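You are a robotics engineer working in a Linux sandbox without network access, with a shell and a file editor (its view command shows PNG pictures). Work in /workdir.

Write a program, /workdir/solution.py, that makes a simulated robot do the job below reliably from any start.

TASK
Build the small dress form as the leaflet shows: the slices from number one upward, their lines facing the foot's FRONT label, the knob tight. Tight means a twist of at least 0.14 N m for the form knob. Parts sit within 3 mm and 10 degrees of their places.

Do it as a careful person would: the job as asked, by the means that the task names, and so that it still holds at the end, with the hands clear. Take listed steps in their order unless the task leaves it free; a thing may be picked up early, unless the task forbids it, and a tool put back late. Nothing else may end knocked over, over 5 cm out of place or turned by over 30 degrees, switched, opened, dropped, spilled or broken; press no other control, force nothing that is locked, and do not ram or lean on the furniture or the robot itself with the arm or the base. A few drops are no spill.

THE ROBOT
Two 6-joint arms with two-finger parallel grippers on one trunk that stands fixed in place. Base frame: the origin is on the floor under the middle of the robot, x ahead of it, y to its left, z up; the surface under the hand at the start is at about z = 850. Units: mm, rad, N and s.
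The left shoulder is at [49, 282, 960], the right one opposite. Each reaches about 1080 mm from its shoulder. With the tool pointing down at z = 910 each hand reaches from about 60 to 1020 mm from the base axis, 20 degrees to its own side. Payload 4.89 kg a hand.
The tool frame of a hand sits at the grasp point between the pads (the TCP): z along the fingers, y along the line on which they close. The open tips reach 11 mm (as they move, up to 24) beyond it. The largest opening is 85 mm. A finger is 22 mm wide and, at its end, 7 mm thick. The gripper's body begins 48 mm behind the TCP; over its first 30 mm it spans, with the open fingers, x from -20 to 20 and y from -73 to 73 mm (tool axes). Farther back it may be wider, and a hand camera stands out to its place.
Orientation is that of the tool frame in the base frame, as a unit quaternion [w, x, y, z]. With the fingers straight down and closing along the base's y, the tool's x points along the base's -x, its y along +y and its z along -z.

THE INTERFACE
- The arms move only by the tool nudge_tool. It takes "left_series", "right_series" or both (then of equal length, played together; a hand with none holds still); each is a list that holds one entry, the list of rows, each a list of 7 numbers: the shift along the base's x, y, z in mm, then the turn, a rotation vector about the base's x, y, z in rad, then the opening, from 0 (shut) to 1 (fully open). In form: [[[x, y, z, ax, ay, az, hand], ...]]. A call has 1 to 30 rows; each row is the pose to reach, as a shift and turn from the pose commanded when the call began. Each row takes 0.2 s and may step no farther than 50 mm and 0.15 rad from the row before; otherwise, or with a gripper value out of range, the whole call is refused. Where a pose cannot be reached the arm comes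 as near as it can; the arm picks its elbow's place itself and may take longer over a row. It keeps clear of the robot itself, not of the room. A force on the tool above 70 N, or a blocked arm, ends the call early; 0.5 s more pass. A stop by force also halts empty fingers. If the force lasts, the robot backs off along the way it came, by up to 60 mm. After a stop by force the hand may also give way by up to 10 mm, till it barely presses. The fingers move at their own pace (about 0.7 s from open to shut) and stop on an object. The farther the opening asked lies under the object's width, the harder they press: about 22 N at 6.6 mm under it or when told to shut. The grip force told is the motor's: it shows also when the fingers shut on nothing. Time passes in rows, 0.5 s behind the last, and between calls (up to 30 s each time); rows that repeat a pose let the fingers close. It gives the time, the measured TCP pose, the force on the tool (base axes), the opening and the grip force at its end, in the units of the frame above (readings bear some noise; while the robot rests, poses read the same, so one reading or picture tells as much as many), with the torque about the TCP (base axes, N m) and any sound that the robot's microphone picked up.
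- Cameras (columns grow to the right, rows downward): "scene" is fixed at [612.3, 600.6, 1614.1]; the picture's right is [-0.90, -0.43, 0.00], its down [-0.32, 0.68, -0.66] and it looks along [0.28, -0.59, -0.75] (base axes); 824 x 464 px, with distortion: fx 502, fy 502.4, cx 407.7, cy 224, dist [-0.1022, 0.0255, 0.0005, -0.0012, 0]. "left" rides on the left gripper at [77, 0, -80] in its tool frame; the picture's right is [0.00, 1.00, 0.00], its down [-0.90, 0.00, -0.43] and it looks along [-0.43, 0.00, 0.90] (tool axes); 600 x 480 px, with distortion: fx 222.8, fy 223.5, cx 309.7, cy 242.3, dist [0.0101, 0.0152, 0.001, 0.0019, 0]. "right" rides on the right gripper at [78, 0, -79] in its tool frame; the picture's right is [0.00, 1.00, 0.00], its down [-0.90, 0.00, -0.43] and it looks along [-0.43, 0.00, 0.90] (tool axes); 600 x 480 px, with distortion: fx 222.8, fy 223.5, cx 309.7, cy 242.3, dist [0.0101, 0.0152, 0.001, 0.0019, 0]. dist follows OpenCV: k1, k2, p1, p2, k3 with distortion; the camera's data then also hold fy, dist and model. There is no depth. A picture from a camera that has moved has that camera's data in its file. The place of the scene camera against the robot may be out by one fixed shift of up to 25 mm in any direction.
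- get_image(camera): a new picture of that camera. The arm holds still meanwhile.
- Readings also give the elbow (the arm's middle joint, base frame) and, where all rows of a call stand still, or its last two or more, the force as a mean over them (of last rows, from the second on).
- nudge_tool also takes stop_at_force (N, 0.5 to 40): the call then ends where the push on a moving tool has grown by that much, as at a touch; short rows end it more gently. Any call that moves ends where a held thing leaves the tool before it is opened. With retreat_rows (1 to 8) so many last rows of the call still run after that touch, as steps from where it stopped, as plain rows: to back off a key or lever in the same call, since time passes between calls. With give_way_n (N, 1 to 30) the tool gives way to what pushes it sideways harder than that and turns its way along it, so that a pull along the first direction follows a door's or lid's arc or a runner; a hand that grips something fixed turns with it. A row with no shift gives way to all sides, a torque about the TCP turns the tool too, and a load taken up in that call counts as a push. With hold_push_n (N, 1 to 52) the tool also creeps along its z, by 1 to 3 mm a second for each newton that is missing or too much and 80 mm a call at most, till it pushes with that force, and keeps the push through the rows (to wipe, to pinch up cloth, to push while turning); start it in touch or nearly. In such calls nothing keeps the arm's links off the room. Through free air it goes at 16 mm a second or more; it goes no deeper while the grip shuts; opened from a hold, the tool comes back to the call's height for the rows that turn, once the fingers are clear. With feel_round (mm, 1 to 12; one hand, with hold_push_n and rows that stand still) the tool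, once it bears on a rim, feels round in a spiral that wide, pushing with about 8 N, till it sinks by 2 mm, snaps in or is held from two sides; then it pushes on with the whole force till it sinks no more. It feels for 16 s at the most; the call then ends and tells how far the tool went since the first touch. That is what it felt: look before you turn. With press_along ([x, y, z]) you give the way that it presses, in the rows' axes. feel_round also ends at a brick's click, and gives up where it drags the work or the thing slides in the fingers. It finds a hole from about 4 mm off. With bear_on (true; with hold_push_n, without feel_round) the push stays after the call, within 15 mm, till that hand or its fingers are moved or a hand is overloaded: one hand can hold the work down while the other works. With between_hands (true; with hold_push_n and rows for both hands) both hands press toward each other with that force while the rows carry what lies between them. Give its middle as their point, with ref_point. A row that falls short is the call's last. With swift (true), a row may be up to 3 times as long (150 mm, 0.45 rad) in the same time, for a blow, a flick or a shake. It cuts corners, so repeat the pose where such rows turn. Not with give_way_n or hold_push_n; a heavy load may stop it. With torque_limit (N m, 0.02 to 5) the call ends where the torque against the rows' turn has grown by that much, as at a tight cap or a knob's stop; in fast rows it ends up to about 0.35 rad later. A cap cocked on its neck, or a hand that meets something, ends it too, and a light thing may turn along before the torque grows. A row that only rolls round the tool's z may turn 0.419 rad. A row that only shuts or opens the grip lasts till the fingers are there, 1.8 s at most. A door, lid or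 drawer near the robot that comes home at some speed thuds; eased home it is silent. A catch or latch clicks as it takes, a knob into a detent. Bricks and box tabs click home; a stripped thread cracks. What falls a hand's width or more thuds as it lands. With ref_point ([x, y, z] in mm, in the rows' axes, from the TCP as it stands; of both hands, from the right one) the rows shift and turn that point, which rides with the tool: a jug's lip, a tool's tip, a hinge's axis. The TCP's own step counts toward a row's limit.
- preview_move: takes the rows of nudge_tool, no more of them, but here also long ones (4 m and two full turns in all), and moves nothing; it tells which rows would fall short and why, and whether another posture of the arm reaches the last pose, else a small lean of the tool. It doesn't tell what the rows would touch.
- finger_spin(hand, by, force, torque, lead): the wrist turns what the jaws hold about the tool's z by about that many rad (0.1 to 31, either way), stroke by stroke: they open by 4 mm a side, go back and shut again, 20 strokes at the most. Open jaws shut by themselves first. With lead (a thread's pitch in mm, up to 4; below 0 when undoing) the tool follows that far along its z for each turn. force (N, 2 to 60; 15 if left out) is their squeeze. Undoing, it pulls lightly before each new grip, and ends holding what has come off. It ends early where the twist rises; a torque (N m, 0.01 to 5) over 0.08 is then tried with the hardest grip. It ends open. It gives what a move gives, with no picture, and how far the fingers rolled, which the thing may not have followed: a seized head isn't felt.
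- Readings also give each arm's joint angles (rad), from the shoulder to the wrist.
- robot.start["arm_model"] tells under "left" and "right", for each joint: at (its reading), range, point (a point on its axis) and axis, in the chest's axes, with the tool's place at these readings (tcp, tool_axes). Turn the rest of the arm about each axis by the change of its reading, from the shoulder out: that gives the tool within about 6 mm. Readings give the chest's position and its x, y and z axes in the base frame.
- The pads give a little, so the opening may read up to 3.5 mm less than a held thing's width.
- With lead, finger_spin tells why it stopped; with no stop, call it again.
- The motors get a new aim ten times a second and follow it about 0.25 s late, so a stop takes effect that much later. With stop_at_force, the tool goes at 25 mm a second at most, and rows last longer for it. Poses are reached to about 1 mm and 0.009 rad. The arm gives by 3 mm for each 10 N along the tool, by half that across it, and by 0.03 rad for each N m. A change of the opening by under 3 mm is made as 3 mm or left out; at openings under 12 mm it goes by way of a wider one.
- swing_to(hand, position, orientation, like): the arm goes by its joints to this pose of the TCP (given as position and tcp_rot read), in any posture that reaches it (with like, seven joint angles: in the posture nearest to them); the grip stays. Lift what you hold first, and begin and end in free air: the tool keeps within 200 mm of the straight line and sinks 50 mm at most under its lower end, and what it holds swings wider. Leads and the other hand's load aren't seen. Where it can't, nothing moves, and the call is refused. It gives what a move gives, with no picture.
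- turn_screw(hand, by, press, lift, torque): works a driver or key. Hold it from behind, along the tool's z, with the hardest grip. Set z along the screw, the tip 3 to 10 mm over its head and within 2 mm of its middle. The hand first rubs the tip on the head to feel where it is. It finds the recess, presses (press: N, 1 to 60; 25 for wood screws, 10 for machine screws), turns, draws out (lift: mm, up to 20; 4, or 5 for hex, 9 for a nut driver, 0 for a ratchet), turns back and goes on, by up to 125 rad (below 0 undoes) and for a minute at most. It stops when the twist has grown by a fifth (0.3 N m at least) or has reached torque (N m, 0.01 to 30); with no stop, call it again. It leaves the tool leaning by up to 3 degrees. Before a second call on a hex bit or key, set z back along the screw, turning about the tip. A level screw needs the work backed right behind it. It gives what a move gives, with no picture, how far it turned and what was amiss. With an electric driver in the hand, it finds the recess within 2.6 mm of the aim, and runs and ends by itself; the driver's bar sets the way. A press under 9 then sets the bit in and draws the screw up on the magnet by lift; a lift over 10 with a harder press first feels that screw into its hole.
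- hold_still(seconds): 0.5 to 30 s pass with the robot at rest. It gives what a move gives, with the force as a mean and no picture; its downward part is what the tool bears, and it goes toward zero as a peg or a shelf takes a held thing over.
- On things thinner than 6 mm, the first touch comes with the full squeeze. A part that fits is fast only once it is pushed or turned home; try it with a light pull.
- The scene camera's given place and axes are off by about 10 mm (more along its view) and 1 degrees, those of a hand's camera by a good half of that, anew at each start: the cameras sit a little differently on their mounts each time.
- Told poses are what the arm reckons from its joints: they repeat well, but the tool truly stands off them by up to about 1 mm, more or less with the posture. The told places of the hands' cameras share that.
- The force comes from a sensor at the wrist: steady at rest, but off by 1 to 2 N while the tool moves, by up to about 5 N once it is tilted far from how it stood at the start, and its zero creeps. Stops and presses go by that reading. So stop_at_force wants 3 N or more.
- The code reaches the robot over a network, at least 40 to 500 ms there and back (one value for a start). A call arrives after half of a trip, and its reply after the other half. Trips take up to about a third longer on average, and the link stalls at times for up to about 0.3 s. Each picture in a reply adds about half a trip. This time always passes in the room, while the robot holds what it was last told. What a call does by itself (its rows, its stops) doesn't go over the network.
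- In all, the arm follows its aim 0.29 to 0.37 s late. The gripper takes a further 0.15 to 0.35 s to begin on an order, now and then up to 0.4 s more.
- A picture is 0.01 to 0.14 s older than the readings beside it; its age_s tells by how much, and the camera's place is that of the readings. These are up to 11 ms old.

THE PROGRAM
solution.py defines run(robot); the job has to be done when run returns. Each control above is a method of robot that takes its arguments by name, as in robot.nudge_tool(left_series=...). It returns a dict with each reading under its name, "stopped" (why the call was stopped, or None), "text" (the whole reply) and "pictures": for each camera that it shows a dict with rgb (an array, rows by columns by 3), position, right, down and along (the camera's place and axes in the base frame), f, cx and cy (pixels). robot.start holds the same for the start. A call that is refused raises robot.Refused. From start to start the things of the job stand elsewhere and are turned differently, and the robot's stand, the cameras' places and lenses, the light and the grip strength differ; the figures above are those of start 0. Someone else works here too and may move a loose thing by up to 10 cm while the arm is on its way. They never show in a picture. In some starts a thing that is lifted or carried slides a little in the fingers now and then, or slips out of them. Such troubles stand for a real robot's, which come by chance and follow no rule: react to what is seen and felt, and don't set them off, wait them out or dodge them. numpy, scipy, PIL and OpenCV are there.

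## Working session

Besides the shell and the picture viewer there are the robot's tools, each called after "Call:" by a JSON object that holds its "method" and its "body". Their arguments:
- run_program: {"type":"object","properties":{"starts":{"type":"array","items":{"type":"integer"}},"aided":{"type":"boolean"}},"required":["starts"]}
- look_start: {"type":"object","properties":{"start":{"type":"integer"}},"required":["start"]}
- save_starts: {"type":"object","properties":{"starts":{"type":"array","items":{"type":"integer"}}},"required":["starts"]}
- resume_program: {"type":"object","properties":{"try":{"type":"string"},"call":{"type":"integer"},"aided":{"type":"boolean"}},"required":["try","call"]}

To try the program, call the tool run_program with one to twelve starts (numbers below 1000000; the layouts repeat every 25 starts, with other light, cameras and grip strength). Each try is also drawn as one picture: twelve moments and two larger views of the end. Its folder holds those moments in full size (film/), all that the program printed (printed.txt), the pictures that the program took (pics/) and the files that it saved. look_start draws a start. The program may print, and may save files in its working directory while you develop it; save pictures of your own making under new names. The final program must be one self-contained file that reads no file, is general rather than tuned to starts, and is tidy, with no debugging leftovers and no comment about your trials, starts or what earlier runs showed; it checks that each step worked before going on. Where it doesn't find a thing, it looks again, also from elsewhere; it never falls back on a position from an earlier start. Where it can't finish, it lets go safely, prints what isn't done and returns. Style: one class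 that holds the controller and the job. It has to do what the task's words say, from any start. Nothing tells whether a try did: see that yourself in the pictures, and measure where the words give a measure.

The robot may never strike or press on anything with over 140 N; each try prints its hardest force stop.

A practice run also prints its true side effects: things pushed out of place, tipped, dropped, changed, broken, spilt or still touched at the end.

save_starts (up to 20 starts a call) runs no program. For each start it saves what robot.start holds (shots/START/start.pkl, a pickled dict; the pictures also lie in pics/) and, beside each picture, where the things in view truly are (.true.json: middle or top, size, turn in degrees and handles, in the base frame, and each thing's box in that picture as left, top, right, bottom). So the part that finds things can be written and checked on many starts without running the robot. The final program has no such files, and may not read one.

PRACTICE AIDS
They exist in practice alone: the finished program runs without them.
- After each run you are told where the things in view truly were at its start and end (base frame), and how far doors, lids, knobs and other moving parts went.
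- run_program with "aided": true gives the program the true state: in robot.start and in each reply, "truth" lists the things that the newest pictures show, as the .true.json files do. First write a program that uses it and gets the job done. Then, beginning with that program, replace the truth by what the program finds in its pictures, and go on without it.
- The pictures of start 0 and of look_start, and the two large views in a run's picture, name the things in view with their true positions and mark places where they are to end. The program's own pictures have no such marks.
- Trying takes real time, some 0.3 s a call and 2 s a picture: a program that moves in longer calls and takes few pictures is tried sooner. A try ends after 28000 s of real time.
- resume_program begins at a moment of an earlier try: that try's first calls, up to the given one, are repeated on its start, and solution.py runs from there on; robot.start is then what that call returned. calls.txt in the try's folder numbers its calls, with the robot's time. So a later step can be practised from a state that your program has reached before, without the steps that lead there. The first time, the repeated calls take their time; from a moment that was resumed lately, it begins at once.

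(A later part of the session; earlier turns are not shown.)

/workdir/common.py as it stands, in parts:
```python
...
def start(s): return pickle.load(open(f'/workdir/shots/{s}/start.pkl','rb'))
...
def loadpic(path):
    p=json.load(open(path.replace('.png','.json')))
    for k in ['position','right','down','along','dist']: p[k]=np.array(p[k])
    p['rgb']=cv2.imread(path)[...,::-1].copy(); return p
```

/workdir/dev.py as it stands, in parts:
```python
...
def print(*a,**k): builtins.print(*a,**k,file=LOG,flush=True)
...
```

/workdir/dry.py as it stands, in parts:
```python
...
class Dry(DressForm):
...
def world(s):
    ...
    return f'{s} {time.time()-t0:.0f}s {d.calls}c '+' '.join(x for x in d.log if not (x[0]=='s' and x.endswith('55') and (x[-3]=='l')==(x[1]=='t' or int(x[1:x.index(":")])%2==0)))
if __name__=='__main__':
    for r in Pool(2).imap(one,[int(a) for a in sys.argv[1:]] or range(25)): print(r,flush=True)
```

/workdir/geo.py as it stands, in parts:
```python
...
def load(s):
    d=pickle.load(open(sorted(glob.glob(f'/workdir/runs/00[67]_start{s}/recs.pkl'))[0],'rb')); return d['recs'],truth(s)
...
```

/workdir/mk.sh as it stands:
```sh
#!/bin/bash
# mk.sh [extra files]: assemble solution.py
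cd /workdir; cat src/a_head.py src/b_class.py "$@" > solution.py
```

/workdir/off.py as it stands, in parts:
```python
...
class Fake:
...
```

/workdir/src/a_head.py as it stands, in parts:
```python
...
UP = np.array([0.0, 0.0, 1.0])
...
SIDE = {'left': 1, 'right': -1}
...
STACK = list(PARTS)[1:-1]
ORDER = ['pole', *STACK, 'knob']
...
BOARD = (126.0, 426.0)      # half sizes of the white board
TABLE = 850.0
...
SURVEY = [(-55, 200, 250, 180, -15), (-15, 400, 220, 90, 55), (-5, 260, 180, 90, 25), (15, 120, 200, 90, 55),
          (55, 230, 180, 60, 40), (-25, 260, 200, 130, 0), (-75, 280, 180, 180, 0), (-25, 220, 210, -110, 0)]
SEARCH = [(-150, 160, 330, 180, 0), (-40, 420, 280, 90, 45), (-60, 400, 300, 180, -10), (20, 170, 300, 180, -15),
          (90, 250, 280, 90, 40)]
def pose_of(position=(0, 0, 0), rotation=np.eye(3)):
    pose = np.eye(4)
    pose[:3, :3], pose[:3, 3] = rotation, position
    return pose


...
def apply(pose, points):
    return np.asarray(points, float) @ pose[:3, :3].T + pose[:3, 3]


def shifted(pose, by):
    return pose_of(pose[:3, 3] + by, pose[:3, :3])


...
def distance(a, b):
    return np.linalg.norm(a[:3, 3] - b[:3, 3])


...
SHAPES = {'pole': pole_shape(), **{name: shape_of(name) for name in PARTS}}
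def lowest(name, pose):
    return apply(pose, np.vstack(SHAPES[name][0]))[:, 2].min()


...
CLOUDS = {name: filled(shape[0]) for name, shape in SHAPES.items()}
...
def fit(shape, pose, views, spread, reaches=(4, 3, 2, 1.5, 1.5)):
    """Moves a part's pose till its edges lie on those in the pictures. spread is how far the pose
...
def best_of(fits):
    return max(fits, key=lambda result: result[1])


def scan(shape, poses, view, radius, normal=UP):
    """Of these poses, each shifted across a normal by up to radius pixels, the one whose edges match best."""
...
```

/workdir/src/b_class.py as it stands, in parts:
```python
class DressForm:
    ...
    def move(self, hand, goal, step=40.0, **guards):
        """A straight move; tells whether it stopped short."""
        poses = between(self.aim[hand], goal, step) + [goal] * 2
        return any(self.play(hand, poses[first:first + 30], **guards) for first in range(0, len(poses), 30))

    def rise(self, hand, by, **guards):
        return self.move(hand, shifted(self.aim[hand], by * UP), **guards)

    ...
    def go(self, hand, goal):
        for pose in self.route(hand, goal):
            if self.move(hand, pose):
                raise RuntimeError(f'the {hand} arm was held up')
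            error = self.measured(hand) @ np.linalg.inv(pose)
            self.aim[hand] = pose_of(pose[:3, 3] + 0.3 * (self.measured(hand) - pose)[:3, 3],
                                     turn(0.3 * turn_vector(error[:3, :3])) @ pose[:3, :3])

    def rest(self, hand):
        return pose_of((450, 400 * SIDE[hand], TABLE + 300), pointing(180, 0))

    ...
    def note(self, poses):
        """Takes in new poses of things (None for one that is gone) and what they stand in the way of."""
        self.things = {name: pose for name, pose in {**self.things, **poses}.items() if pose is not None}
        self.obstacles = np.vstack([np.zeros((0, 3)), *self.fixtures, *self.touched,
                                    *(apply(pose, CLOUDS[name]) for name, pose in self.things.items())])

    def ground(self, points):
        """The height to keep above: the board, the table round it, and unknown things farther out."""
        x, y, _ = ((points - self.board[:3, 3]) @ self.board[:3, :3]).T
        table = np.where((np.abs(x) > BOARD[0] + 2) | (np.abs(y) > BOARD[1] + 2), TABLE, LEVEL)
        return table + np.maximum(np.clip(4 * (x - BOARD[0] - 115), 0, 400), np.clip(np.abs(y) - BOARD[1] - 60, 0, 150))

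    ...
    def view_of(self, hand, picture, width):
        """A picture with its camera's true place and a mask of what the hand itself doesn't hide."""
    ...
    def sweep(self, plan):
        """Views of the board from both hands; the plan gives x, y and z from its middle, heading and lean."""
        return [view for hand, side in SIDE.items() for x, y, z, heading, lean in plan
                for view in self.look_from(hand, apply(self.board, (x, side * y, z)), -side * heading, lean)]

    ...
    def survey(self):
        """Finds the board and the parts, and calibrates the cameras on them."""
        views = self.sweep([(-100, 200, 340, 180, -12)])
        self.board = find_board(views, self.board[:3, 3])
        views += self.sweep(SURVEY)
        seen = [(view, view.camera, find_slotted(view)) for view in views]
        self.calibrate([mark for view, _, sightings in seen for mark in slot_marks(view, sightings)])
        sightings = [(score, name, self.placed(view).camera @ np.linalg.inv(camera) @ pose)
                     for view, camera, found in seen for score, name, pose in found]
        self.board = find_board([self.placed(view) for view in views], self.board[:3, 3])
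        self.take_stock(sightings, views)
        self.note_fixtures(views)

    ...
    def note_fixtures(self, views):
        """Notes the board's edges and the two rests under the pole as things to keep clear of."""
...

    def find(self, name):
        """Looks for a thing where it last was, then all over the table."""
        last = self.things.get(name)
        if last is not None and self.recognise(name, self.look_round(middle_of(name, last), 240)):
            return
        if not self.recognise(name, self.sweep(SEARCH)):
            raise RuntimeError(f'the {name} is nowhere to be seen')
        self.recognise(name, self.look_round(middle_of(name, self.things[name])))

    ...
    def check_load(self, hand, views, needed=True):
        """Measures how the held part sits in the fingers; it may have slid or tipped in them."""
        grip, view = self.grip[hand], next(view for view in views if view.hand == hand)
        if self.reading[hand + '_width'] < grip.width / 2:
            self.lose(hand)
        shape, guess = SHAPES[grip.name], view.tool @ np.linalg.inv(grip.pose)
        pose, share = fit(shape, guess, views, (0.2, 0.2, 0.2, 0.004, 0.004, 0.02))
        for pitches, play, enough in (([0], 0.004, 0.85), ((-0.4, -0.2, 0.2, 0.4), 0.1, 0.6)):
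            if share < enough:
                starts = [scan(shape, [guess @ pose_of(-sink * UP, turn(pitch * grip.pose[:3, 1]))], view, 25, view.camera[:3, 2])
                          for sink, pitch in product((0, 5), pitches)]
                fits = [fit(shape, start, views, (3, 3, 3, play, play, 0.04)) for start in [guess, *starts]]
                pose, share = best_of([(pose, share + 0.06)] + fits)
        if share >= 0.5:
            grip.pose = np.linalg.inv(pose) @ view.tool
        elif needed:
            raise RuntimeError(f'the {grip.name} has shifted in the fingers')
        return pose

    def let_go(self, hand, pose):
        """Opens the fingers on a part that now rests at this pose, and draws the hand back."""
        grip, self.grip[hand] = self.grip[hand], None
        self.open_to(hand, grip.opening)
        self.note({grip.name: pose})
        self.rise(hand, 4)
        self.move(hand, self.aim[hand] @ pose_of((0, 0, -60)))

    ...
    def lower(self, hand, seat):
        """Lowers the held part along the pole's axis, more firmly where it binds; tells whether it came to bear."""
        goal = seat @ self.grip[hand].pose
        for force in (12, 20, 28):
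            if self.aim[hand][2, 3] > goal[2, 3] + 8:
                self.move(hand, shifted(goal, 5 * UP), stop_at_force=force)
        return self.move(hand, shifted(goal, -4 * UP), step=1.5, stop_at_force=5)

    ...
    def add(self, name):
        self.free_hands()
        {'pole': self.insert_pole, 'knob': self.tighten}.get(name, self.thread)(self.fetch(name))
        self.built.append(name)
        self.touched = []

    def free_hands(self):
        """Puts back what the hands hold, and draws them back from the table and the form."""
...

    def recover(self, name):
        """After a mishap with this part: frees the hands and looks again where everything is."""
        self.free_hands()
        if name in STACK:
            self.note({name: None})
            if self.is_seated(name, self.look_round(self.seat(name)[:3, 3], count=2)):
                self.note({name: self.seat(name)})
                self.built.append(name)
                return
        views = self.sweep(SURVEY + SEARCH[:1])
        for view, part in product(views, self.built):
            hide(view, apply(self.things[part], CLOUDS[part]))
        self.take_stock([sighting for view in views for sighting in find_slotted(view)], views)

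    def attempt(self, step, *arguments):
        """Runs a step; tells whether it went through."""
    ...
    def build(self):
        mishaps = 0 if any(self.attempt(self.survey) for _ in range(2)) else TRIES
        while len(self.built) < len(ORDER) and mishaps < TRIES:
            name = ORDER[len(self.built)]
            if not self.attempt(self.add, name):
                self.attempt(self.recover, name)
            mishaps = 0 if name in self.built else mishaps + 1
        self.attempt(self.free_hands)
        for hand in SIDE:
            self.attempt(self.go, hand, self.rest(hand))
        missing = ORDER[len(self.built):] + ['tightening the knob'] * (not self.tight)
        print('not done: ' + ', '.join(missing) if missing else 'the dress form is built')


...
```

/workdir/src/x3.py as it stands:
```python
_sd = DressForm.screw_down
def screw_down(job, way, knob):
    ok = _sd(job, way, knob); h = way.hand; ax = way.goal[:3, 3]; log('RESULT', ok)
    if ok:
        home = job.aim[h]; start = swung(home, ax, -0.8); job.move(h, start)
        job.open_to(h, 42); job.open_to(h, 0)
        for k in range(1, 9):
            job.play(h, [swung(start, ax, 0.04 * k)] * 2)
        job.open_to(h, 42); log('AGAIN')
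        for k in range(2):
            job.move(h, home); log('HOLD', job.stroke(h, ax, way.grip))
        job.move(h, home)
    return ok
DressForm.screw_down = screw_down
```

```bash
cd /workdir && for d in runs/026_start1* runs/028_start1*; do echo "$d"; awk '/^== add/{cur=$0} /found /{print "   ", cur, "|", $0} /fit pick/{ if ($3<0.45) print "   ", cur, "|", $0}' $d/log.txt | cut -c1-190 | head -6; done
```

```text
runs/026_start101
runs/026_start102
    == add knob #645 real 4745s |     fit pick 0.28 at [ 911.5 -457.1  872. ] moved [ 4.6  4.7 -0. ]
    == add knob #645 real 4745s |   found knob [ 890.8 -697.7  867.8] yaw 95 tilt 90
    == add knob #690 real 4837s |     fit pick 0.28 at [ 911.5 -459.8  868.7] moved [ 3.1  3.2 -0. ]
    == add knob #690 real 4837s |   found knob [ 891.1 -697.3  866.8] yaw 100 tilt 90
    == add knob #735 real 4927s |     fit pick 0.25 at [ 911.4 -461.2  868.6] moved [ 2.6  2.1 -0. ]
    == add knob #735 real 4927s |   found knob [ 891.9 -696.8  866.8] yaw 100 tilt 90
runs/026_start104
runs/026_start106
    == add knob #486 real 1787s |   found None
    == add knob #486 real 1787s |   found knob [874.2 -32.4 872. ] yaw -9 tilt 90
runs/026_start108
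runs/026_start111
runs/026_start112
    == add knob #645 real 3000s |   found None
    == add knob #645 real 3000s |   found None
    == add knob #645 real 3000s |   found None
    == add knob #645 real 3000s |   found None
    == add knob #645 real 3000s |   found None
    == add knob #645 real 3000s |   found None
runs/026_start114
    == add knob #727 real 4457s |     fit pick 0.32 at [ 496.2 -332.8  877.2] moved [-1.8 -1.1 -0. ]
    == add knob #727 real 4457s |   found knob [ 564.3 -191.2  860.6] yaw 90 tilt 90
    == add knob #727 real 4457s |     fit pick 0.10 at [ 573.2 -191.3  860.6] moved [-3.6 -0.1  0. ]
    == add knob #727 real 4457s |   found None
    == add knob #727 real 4457s |   found None
    == add knob #727 real 4457s |   found None
runs/026_start119
    == add slice 5 #192 real 771s |     fit pick 0.00 at [ 826.  -139.3  871.9] moved [0. 0. 0.]
    == add slice 5 #192 real 771s |   found slice 5 [764.2 -95.8 865.4] yaw 67 tilt 0
runs/026_start121
    == add slice 3 #156 real 640s |     fit pick 0.06 at [ 771.2 -355.5  871.8] moved [ 1.5 -3.2 -0. ]
    == add slice 3 #156 real 640s |   found slice 3 [ 753.2 -326.9  865.4] yaw -88 tilt 0
    == add knob #668 real 5023s |   found knob [915.5 783.4 864.6] yaw -69 tilt 90
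    == add knob #730 real 5127s |     fit pick 0.04 at [485.8 330.  872. ] moved [ 0.9  2.2 -0. ]
    == add knob #730 real 5127s |   found knob [918.2 774.1 869.7] yaw -129 tilt 90
runs/026_start122
runs/026_start124
runs/028_start103
runs/028_start105
runs/028_start107
runs/028_start109
runs/028_start110
runs/028_start113
runs/028_start115
runs/028_start116
runs/028_start117
runs/028_start118
runs/028_start120
    == add neck cap #385 real 1695s |     fit pick 0.00 at [681.2 210.3 875.8] moved [0. 0. 0.]
    == add neck cap #385 real 1695s |   found neck cap [934.9 149.7 853.2] yaw 2 tilt 0
runs/028_start123
    == add stem #59 real 305s |     fit pick 0.00 at [956.   27.8 870. ] moved [0. 0. 0.]
    == add stem #59 real 305s |   found stem [1003.6   85.5  860. ] yaw 137 tilt 0
```

```bash
cd /workdir && grep -n "^   slice 5 " runs/026_start119/log.txt | head -2; grep -n "^   slice 3 " runs/026_start121/log.txt | head -2; grep -n "^   neck cap " runs/028_start120/log.txt | head -2; grep -n "^   stem " runs/028_start123/log.txt | head -3; grep -n "^   slice 10 " runs/028_start115/log.txt | head; grep -n "== recover\|== add" runs/028_start115/log.txt | head -30; ls runs/028_start123/film; head -5 runs/028_start123/calls.txt
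```

```text
50:   slice 5 [ 826.  -139.3  865.4] yaw 70 tilt 0 
48:   slice 3 [ 769.7 -352.3  865.4] yaw -90 tilt 0 
60:   neck cap [681.1 213.1 871.6] yaw 6 tilt 34 
44:   stem [956.   27.8 860. ] yaw 150 tilt 0 
162:   stem [1004.    85.7  860. ] yaw 136 tilt 0 
227:   stem [1003.9   85.7  860. ] yaw 135 tilt 0 
55:   slice 10 [740.9 176.  865.4] yaw 71 tilt 0 
171:   slice 10 [740.9 176.  865.4] yaw 71 tilt 0 
215:   slice 10 [740.9 176.  865.4] yaw 71 tilt 0 
423:   slice 10 [741.1 176.1 865.4] yaw 71 tilt 0 
63:== add pole #40 real 265s
96:== add stem #66 real 396s
152:== recover stem #107 real 562s
178:== add hem plate #111 real 576s
198:== recover hem plate #124 real 615s
222:== add slice 1 #127 real 620s
250:== add slice 2 #147 real 717s
278:== add slice 3 #167 real 796s
306:== add slice 4 #187 real 900s
334:== add slice 5 #207 real 983s
362:== add slice 6 #227 real 1080s
371:== recover slice 6 #232 real 1094s
431:== add slice 6 #276 real 1196s
459:== add slice 7 #296 real 1287s
487:== add slice 8 #316 real 1382s
515:== add slice 9 #336 real 1473s
543:== add slice 10 #356 real 1563s
572:== add slice 11 #377 real 1671s
585:== recover slice 11 #386 real 1700s
638:== add slice 11 #428 real 1805s
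649:== recover slice 11 #435 real 1844s
701:== add slice 11 #476 real 1947s
728:== add slice 12 #495 real 2028s
758:== add slice 13 #517 real 2117s
771:== recover slice 13 #526 real 2147s
822:== add slice 13 #568 real 2231s
00_0s.png
01_19s.png
02_48s.png
03_69s.png
04_119s.png
05_154s.png
06_187s.png
07_259s.png
08_304s.png
09_375s.png
10_476s.png
11_542s.png
1 2.1 s nudge_tool
2 5.0 s nudge_tool
3 5.1 s get_image
4 8.3 s nudge_tool
5 11.4 s nudge_tool
```

```bash
cd /workdir && cp src/a_head.py src/a_head.v28 && cp src/b_class.py src/b_class.v28 && python3 - <<'E'
p='src/b_class.py'; s=open(p).read()
def rep(a,b):
    global s
    assert s.count(a)==1,(a,s.count(a)); s=s.replace(a,b)
rep("return table + np.maximum(np.clip(4 * (x - BOARD[0] - 115), 0, 400), np.clip(np.abs(y) - BOARD[1] - 60, 0, 150))",
    "return table + np.maximum(np.interp(x - BOARD[0], (130, 142, 230), (0, 100, 400)),\n                                  np.interp(np.abs(y) - BOARD[1], (60, 210), (0, 150)))")
rep("""        pose, share = fit(shape, guess, views, (0.2, 0.2, 0.2, 0.004, 0.004, 0.02))
""","""        spin = 0.002 if grip.name == 'pole' else 0.02      # the pads hold the pole square by its flat sides
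        pose, share = fit(shape, guess, views, (0.2, 0.2, 0.2, 0.004, 0.004, spin))
""")
rep("(3, 3, 3, play, play, 0.04))","(3, 3, 3, play, play, 2 * spin))")
rep("return self.move(hand, shifted(goal, -4 * UP), step=1.5, stop_at_force=5)","return self.move(hand, shifted(goal, -7 * UP), step=1.5, stop_at_force=5)")
rep('''    def find(self, name):
''','''    def find_form(self):
        """Looks from above where the foot stands, and moves all that is built on it there."""
        views, before, disc = self.sweep(SEARCH[:1]), self.things['foot'], (SHAPES['foot'][0][1:], [])
        guesses = [before] + [scan(disc, [before], view, 80) for view in views]
        foot, share = best_of(fit(disc, guess, views, (3, 3, 0.01, 0.001, 0.001, 0.001)) for guess in guesses)
        if share > 0.5 and distance(foot, before) > 2.5:
            self.note({name: shifted(self.things[name], (foot - before)[:3, 3]) for name in ['foot', *self.built]})
        return views

    def find(self, name):
''')
rep("""        self.free_hands()
        if name in STACK:
""","""        self.free_hands()
        views = self.find_form() if self.built else []
        if name in STACK:
""")
rep("views = self.sweep(SURVEY + SEARCH[:1])","views += self.sweep(SURVEY)")
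open(p,'w').write(s)
E
cat t29.py; cat off.py; ls runs/028_start115/pics | head -5; grep -n "pic\b" runs/028_start115/log.txt | sed -n 40,75p | tr '\n' ' '
```

```text
from off import *
ims=[]
for run in ['runs/028_start%d'%s for s in (123,103,105,109,116,118)]+['runs/026_start%d'%s for s in (101,104,108,112)]:
    f=sorted(glob.glob(run+'/state_*.pkl'),key=lambda x:int(x.split('_')[-1][:-4]))[0]
    st=pickle.load(open(f,'rb')); d=object.__new__(DressForm); vars(d).update(st)
    F=[x for x in sorted(glob.glob(run+'/pics/*.png')) if '/000_' not in x][:18]
    V=[d.view_of('left' if 'left' in x else 'right',loadpic(x),85) for x in F]
    xs,ys=np.arange(100,420,1.),np.arange(-500,400,1.)
    acc=[]
    for v in V:
        c,s=patch(v,shifted(d.board,-9*UP),xs,ys); c=c.copy(); c[~s]=np.nan; acc.append(c)
    im=np.nan_to_num(np.nanmedian(acc,axis=0)).astype(np.uint8)
    for x,col in ((241,(255,0,0)),(280,(0,255,0)),(300,(0,0,255))): im[x-100,::4]=col
    ims.append(np.ascontiguousarray(im[::-1,::-1]))
save('a',np.vstack([np.hstack(ims[i:i+2]) for i in range(0,10,2)]))
"""offline harness"""
import sys,glob,pickle,time,importlib
import numpy as np,cv2
np.set_printoptions(suppress=True,precision=2,linewidth=200)
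from common import truth,start,save,loadpic
import solution as S
from solution import *
NAMES={'form stem':'stem','hem plate':'hem plate','form neck':'neck','brass neck cap':'neck cap','form knob':'knob','dress form foot':'foot','form pole':'pole'}
for i,c in enumerate('black purple blue teal green yellow orange red pink beige grey cream white'.split()): NAMES[c+' cork slice']=f'slice {i+1}'
def tr(s): return {NAMES[n]:t for n,t in truth(s%25).items() if n in NAMES}
class Fake:
    Refused=Exception
    def __init__(s,st): s.start=st
def recs(s): return pickle.load(open(sorted(glob.glob(f'/workdir/runs/00[67]_start{s}/recs.pkl'))[0],'rb'))['recs']
STARTS=[0,1,4,6,11,12,14,16,19,23,24]
000_left.json
000_left.png
000_right.json
000_right.png
000_scene.json
247:  #147 pic right 254:  #150 pic left 261:  #156 pic left 264:  #158 pic left 275:  #167 pic left 282:  #170 pic right 289:  #176 pic right 292:  #178 pic right 303:  #187 pic right 310:  #190 pic left 317:  #196 pic left 320:  #198 pic left 331:  #207 pic left 338:  #210 pic right 345:  #216 pic right 348:  #218 pic right 359:  #227 pic right 366:  #230 pic left 375:  #236 pic left 377:  #238 pic left 381:  #240 pic left 383:  #242 pic left 385:  #244 pic left 387:  #246 pic left 389:  #248 pic left 391:  #250 pic left 393:  #252 pic left 395:  #254 pic left 397:  #256 pic left 401:  #260 pic right 403:  #262 pic right 405:  #264 pic right 407:  #266 pic right 409:  #268 pic right 411:  #270 pic right 413:  #272 pic right 
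```

```bash
cd /workdir && ./mk.sh && ls runs/028_start115/pics | grep png | wc -l && ls runs/028_start115/*.pkl | tr '\n' ' ' && cat > t30.py <<'E'
from off import *
import json
for run,f in (('runs/028_start115',232),('runs/028_start115',435),('runs/028_start115',526),('runs/028_start123',65)):
    st=pickle.load(open(f'{run}/state_{f}.pkl','rb')); d=object.__new__(DressForm); vars(d).update(st)
    calls=[int(l.split()[0][1:]) for l in open(run+'/log.txt') if ' pic ' in l]
    F=[x for x in sorted(glob.glob(run+'/pics/*.png')) if '/000_' not in x]
    V=[]
    for c,x in zip(calls,F):
        if f<c<f+50:
            p=loadpic(x)
            if abs(p['position'][2]-859-330)<15 and abs(p['position'][0]-d.board[0,3]+150)<25: V.append(d.view_of('left' if 'left' in x else 'right',p,85))
    print(run,f,len(F),len(calls),len(V),d.built[-1])
    true=d.things['foot'].copy(); T=dict(d.things); d.sweep=lambda p:V
    _f=S.fit
    for sh in ((0,0),(5,3),(40,-30),(-90,40),(70,70),(0,-100),(100,0)):
        d.things={n:(shifted(p,(*sh,0)) if n in ['foot',*d.built] else p) for n,p in T.items()}
        sc=[]
        def ff(*a,**k):
            r=_f(*a,**k); sc.append(round(float(r[1]),2)); return r
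        S.fit=ff; t=time.time(); d.find_form(); S.fit=_f
        print('  ',sh,(d.things['foot']-true)[:2,3],sc,round(time.time()-t,1))
E
OMP_NUM_THREADS=1 python3 t30.py
```

```text
170
runs/028_start115/state_107.pkl runs/028_start115/state_111.pkl runs/028_start115/state_124.pkl runs/028_start115/state_127.pkl runs/028_start115/state_147.pkl runs/028_start115/state_167.pkl runs/028_start115/state_187.pkl runs/028_start115/state_207.pkl runs/028_start115/state_227.pkl runs/028_start115/state_232.pkl runs/028_start115/state_276.pkl runs/028_start115/state_296.pkl runs/028_start115/state_316.pkl runs/028_start115/state_336.pkl runs/028_start115/state_356.pkl runs/028_start115/state_377.pkl runs/028_start115/state_386.pkl runs/028_start115/state_40.pkl runs/028_start115/state_428.pkl runs/028_start115/state_435.pkl runs/028_start115/state_476.pkl runs/028_start115/state_495.pkl runs/028_start115/state_517.pkl runs/028_start115/state_526.pkl runs/028_start115/state_568.pkl runs/028_start115/state_66.pkl runs/028_start115 232 167 167 2 slice 5
   (0, 0) [0. 0.] [0.84, 0.83, 0.83] 0.1
   (5, 3) [-0.64 -0.18] [0.83, 0.83, 0.84] 0.1
   (40, -30) [-0.72 -0.16] [0.18, 0.84, 0.84] 0.1
   (-90, 40) [-0.53 -0.2 ] [0.08, 0.84, 0.83] 0.1
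   (70, 70) [-0.73 -0.12] [0.14, 0.19, 0.84] 0.1
   (0, -100) [-0.63 -0.28] [0.12, 0.84, 0.83] 0.1
   (100, 0) [-0.66 -0.02] [0.07, 0.83, 0.24] 0.1
runs/028_start115 435 167 167 2 slice 10
   (0, 0) [0. 0.] [0.82, 0.82, 0.84] 0.1
   (5, 3) [-0.47 -0.23] [0.83, 0.82, 0.82] 0.1
   (40, -30) [-0.58 -0.3 ] [0.24, 0.83, 0.83] 0.1
   (-90, 40) [-0.45 -0.31] [0.11, 0.84, 0.84] 0.1
   (70, 70) [-0.57 -0.19] [0.13, 0.17, 0.83] 0.1
   (0, -100) [-0.51 -0.51] [0.13, 0.85, 0.82] 0.1
   (100, 0) [-0.65 -0.34] [0.11, 0.5, 0.82] 0.1
runs/028_start115 526 167 167 2 slice 12
   (0, 0) [0. 0.] [0.82, 0.79, 0.82] 0.1
   (5, 3) [-0.57 -0.01] [0.8, 0.81, 0.8] 0.1
   (40, -30) [-0.58 -0.02] [0.2, 0.81, 0.81] 0.1
   (-90, 40) [-0.43 -0.03] [0.08, 0.81, 0.83] 0.1
   (70, 70) [-0.59  0.02] [0.14, 0.19, 0.81] 0.1
   (0, -100) [-0.51 -0.15] [0.14, 0.84, 0.81] 0.1
   (100, 0) [-0.6  -0.02] [0.13, 0.42, 0.81] 0.1
runs/028_start123 65 99 99 2 pole
   (0, 0) [0. 0.] [0.94, 0.94, 0.94] 0.1
   (5, 3) [-0.82  0.31] [0.94, 0.94, 0.93] 0.1
   (40, -30) [-0.79  0.13] [0.18, 0.94, 0.94] 0.1
   (-90, 40) [-0.72  0.13] [0.07, 0.94, 0.94] 0.1
   (70, 70) [-0.84  0.33] [0.11, 0.27, 0.94] 0.1
   (0, -100) [-0.78  0.08] [0.1, 0.94, 0.94] 0.1
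   (100, 0) [100.   0.] [0.1, 0.2, 0.35] 0.1
```

```bash
cd /workdir && python3 - <<'E'
p='src/b_class.py'; s=open(p).read()
def rep(a,b):
    global s
    assert s.count(a)==1,(a,s.count(a)); s=s.replace(a,b)
rep("""        guesses = [before] + [scan(disc, [before], view, 80) for view in views]
""","""        round_about = [shifted(before, (x, y, 0)) for x, y in product((-80, -40, 0, 40, 80), repeat=2)]
        guesses = [before] + [scan(disc, round_about, view, 20) for view in views]
""")
rep("""        self.attempt(self.free_hands)
        for hand in SIDE:
            self.attempt(self.go, hand, self.rest(hand))
""","""        self.attempt(self.free_hands)
        for hand in SIDE:
            self.attempt(self.retire, hand)
""")
rep('''    def recover(self, name):
''','''    def retire(self, hand):
        """Takes a hand to its rest. What it still holds is first lowered till it bears, and left there."""
        if self.grip[hand]:
            self.rise(hand, TABLE - self.aim[hand][2, 3], stop_at_force=4)
            self.let_go(hand, self.aim[hand] @ np.linalg.inv(self.grip[hand].pose))
        self.go(hand, self.rest(hand))

    def recover(self, name):
''')
open(p,'w').write(s)
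E
./mk.sh; OMP_NUM_THREADS=1 python3 t30.py | grep -v "^runs" | awk '{print}' | cut -c1-70 | tail -14
cat > fuzz.py <<'E'
"""dry run with one part displaced"""
import sys
from dry import *
def case(k):
    rng=np.random.default_rng(k); s=k%25; W,F=world(s)
    d=Dry(Fake(start(s))); d.log=[]; d.calls=0; d.w=0; t0=time.time()
    d.board=pose_of((F[0]-35,F[1],859)); d.note(W); d.note_fixtures([])
    names=[n for n in W if n!='foot' and n!='pole']
    name=names[rng.integers(len(names))] if rng.random()<0.6 else rng.choice(['stem','neck','neck cap','knob','hem plate'])
    stage=ORDER.index(name)
    for _ in range(500):
        a=rng.uniform(0,6.283); r=rng.uniform(30,100); P=shifted(W[name],(r*np.cos(a),r*np.sin(a),0))
        pts=apply(P,CLOUDS[name]); rel=pts-d.board[:3,3]
        on=(np.abs(rel[:,0])<126)&(np.abs(rel[:,1])<426); was=lowest(name,W[name])>855
        if (was and on.mean()<0.8) or (not was and on.any()) or rel[:,0].max()>255: continue
        others=np.vstack([apply(p,CLOUDS[n]) for n,p in W.items() if n!=name]+d.fixtures[2:])
        if cdist(pts[:,:2],others[:,:2]).min()>3: break
    else: return f'{k} no spot'
    W[name]=P; d.note(W)
    try:
        for n in ORDER[:stage+1]: d.add(n)
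    except Exception as e: d.log.append('FAIL '+(str(e) if isinstance(e,RuntimeError) else traceback.format_exc())+' @'+' '.join(f.name for f in traceback.extract_tb(e.__traceback__)))
    bad=[x for x in d.log if x.startswith(('FAIL','REACH','<'))]
    return f"{k} L{s} {name} {(P-d.board)[:2,3].round()} {time.time()-t0:.0f}s "+' '.join(bad or [x for x in d.log if '>' in x or '[' in x])
if __name__=='__main__':
    for r in Pool(2).imap_unordered(case,[int(a) for a in sys.argv[2:]] or range(*map(int,sys.argv[1].split(':')))): print(r,flush=True)
E
OMP_NUM_THREADS=1 timeout 570 python3 fuzz.py 0:150 > fuzz.txt 2>&1; wc -l fuzz.txt; grep "FAIL\|REACH\|Error" fuzz.txt | cut -c1-260
```

```text
   (0, 0) [0. 0.] [0.82, 0.79, 0.82] 0.1
   (5, 3) [-0.57 -0.01] [0.8, 0.81, 0.8] 0.1
   (40, -30) [ 40. -30.] [0.2, 0.23, 0.27] 0.1
   (-90, 40) [-0.56 -0.03] [0.08, 0.81, 0.81] 0.2
   (70, 70) [-0.56 -0.04] [0.14, 0.81, 0.19] 0.1
   (0, -100) [-0.55 -0.1 ] [0.14, 0.8, 0.81] 0.1
   (100, 0) [-0.5  -0.01] [0.13, 0.82, 0.31] 0.1
   (0, 0) [0. 0.] [0.94, 0.94, 0.94] 0.2
   (5, 3) [-0.82  0.31] [0.94, 0.94, 0.93] 0.1
   (40, -30) [-0.76  0.26] [0.18, 0.93, 0.93] 0.1
   (-90, 40) [-0.81  0.25] [0.07, 0.94, 0.93] 0.2
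   (70, 70) [-0.81  0.21] [0.11, 0.94, 0.94] 0.1
   (0, -100) [-0.76  0.24] [0.1, 0.94, 0.94] 0.2
   (100, 0) [-0.78  0.21] [0.1, 0.94, 0.94] 0.1
76 fuzz.txt
14 L14 knob [  45. -223.] 19s REACH left [ 859.  -19. 1164.] [ 0.   -0.74 -0.67] worker case add thread
58 L8 slice 9 [  69. -337.] 19s REACH left [ 856. -118. 1162.] [ 0.   -0.87 -0.5 ] worker case add thread
63 L13 neck cap [196.  92.] 14s REACH left [ 856.  -29. 1164.] [ 0.   -0.74 -0.67] worker case add thread REACH left [ 859.  -19. 1164.] [ 0.   -0.74 -0.67] worker case add thread
```

```bash
cd /workdir && python3 - <<'E'
p='src/b_class.py'; s=open(p).read()
def rep(a,b):
    global s
    assert s.count(a)==1,(a,s.count(a)); s=s.replace(a,b)
rep("""        round_about = [shifted(before, (x, y, 0)) for x, y in product((-80, -40, 0, 40, 80), repeat=2)]
        guesses = [before] + [scan(disc, round_about, view, 20) for view in views]
""","""        guesses = [scan(disc, [shifted(before, (x, y, 0))], view, 20)
                   for x, y in product((0, -40, 40, -80, 80), repeat=2) for view in views]
""")
rep("""best_of(fit(disc, guess, views, (3, 3, 0.01, 0.001, 0.001, 0.001)) for guess in guesses)""","""best_of(fit(disc, guess, views, (3, 3, 0.01, 0.001, 0.001, 0.001)) for guess in [before, *guesses])""")
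open(p,'w').write(s)
E
./mk.sh; OMP_NUM_THREADS=1 python3 t30.py | sed 's/\[0\.[0-9]*, .*\]//' | tr '\n' ' ' | cut -c1-1500; echo; OMP_NUM_THREADS=1 timeout 200 python3 dry.py 9 23 | cut -c1-300
cp solution.py /tmp/sol_plain.py; ./mk.sh src/z_dev.py src/x3.py; python3 - <<'E'
import inspect,re
src=open('/workdir/solution.py').read()
compile(src,'s','exec')
import importlib.util,os
os.chdir('/tmp')
spec=importlib.util.spec_from_file_location('s','/workdir/solution.py'); m=importlib.util.module_from_spec(spec); spec.loader.exec_module(m)
print(inspect.signature(m._load),inspect.signature(m._l),inspect.signature(m._pole),inspect.signature(m._p),inspect.signature(m._sd),inspect.signature(m._like))
E
```

```text
runs/028_start115 232 167 167 2 slice 5    (0, 0) [0. 0.]  0.6    (5, 3) [-0.67 -0.28]  0.5    (40, -30) [-0.72 -0.23]  0.5    (-90, 40) [-0.66 -0.23]  0.6    (70, 70) [-0.66 -0.14]  0.5    (0, -100) [-0.7  -0.21]  0.5    (100, 0) [-0.65 -0.19]  0.4 runs/028_start115 435 167 167 2 slice 10    (0, 0) [0. 0.]  0.6    (5, 3) [-0.55 -0.38]  0.6    (40, -30) [-0.51 -0.38]  0.5    (-90, 40) [-0.53 -0.31]  0.6    (70, 70) [-0.53 -0.32]  0.5    (0, -100) [-0.51 -0.41]  0.5    (100, 0) [-0.53 -0.27]  0.5 runs/028_start115 526 167 167 2 slice 12    (0, 0) [0. 0.]  0.5    (5, 3) [-0.53 -0.03]  0.6    (40, -30) [-0.57 -0.08]  0.4    (-90, 40) [-0.57 -0.18]  0.6    (70, 70) [-0.58 -0.02]  0.5    (0, -100) [-0.6  -0.06]  0.5    (100, 0) [-0.55 -0.13]  0.4 runs/028_start123 65 99 99 2 pole    (0, 0) [0. 0.]  0.5    (5, 3) [-0.66  0.15]  0.5    (40, -30) [-0.71  0.12]  0.5    (-90, 40) [-0.81  0.03]  0.7    (70, 70) [-0.73  0.4 ]  0.5    (0, -100) [-0.66  0.09]  0.5    (100, 0) [-0.78  0.21]  0.4 

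9 24s 380c views16 pole:r30 hem plate:r55 (route 2 2s) s1:r0> s5:l55 (route 3 6s) s9:r48 s10:l25> s13:r0> neck:r48 neck cap:l55 knob:r-42 hold 9.7 0.7 views8
23 19s 359c views16 pole:r30 stem:l-25> hem plate:l55n (route 3 6s) neck:r55 neck cap:l55 knob:r-42 hold 9.7 0.7 views9
(self, hand, views, needed=True) (s, hand, views, **k) (self, views) (s, views) (self, way, knob) (name, pose, views)
```

```bash
cd /workdir && mkdir -p /tmp/fz && cp /tmp/sol_plain.py /tmp/fz/solution.py && cp off.py dry.py fuzz.py common.py det.pkl /tmp/fz/ && cat common.py | head -20 && (cd /tmp/fz && ln -sfn /workdir/shots shots && sed -i 's/Pool(2)/Pool(1)/' fuzz.py && OMP_NUM_THREADS=1 nohup python3 fuzz.py 76:400 > fuzz.txt 2>&1 &) ; sleep 40; cat /tmp/fz/fuzz.txt
```

```text
import numpy as np, cv2, pickle, json
def proj(p,P):
    P=np.asarray(P,float); d=P-np.asarray(p['position'])
    x=d@np.asarray(p['right']); y=d@np.asarray(p['down']); z=d@np.asarray(p['along'])
    x=x/z;y=y/z
    k1,k2,p1,p2,k3=p['dist']; r=x*x+y*y
    g=1+r*(k1+r*(k2+r*k3))
    u=x*g+2*p1*x*y+p2*(r+2*x*x); v=y*g+p1*(r+2*y*y)+2*p2*x*y
    return np.stack([p['f']*u+p['cx'],p['fy']*v+p['cy']],-1)
def ortho(p,x0,x1,y0,y1,z,s):
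    X,Y=np.meshgrid(np.arange(x1,x0,-1/s),np.arange(y1,y0,-1/s),indexing='ij')
    uv=proj(p,np.stack([X,Y,np.full_like(X,z)],-1)).astype(np.float32)
    return cv2.remap(p['rgb'],uv[...,0],uv[...,1],cv2.INTER_CUBIC)
def start(s): return pickle.load(open(f'/workdir/shots/{s}/start.pkl','rb'))
def truth(s):
    T={}
    for c in ['scene','left','right']:
        for t in json.load(open(f'/workdir/shots/{s}/pics/000_{c}.true.json'))['things']: T[t['name']]=t
    return T
def save(n,im): cv2.imwrite(f'/workdir/pics/{n}.png',np.ascontiguousarray(im[...,::-1]))
76 L1 neck cap [72. 93.] 27s s8:l25>[3s] s12:l25> s13:r0>[2s]
```

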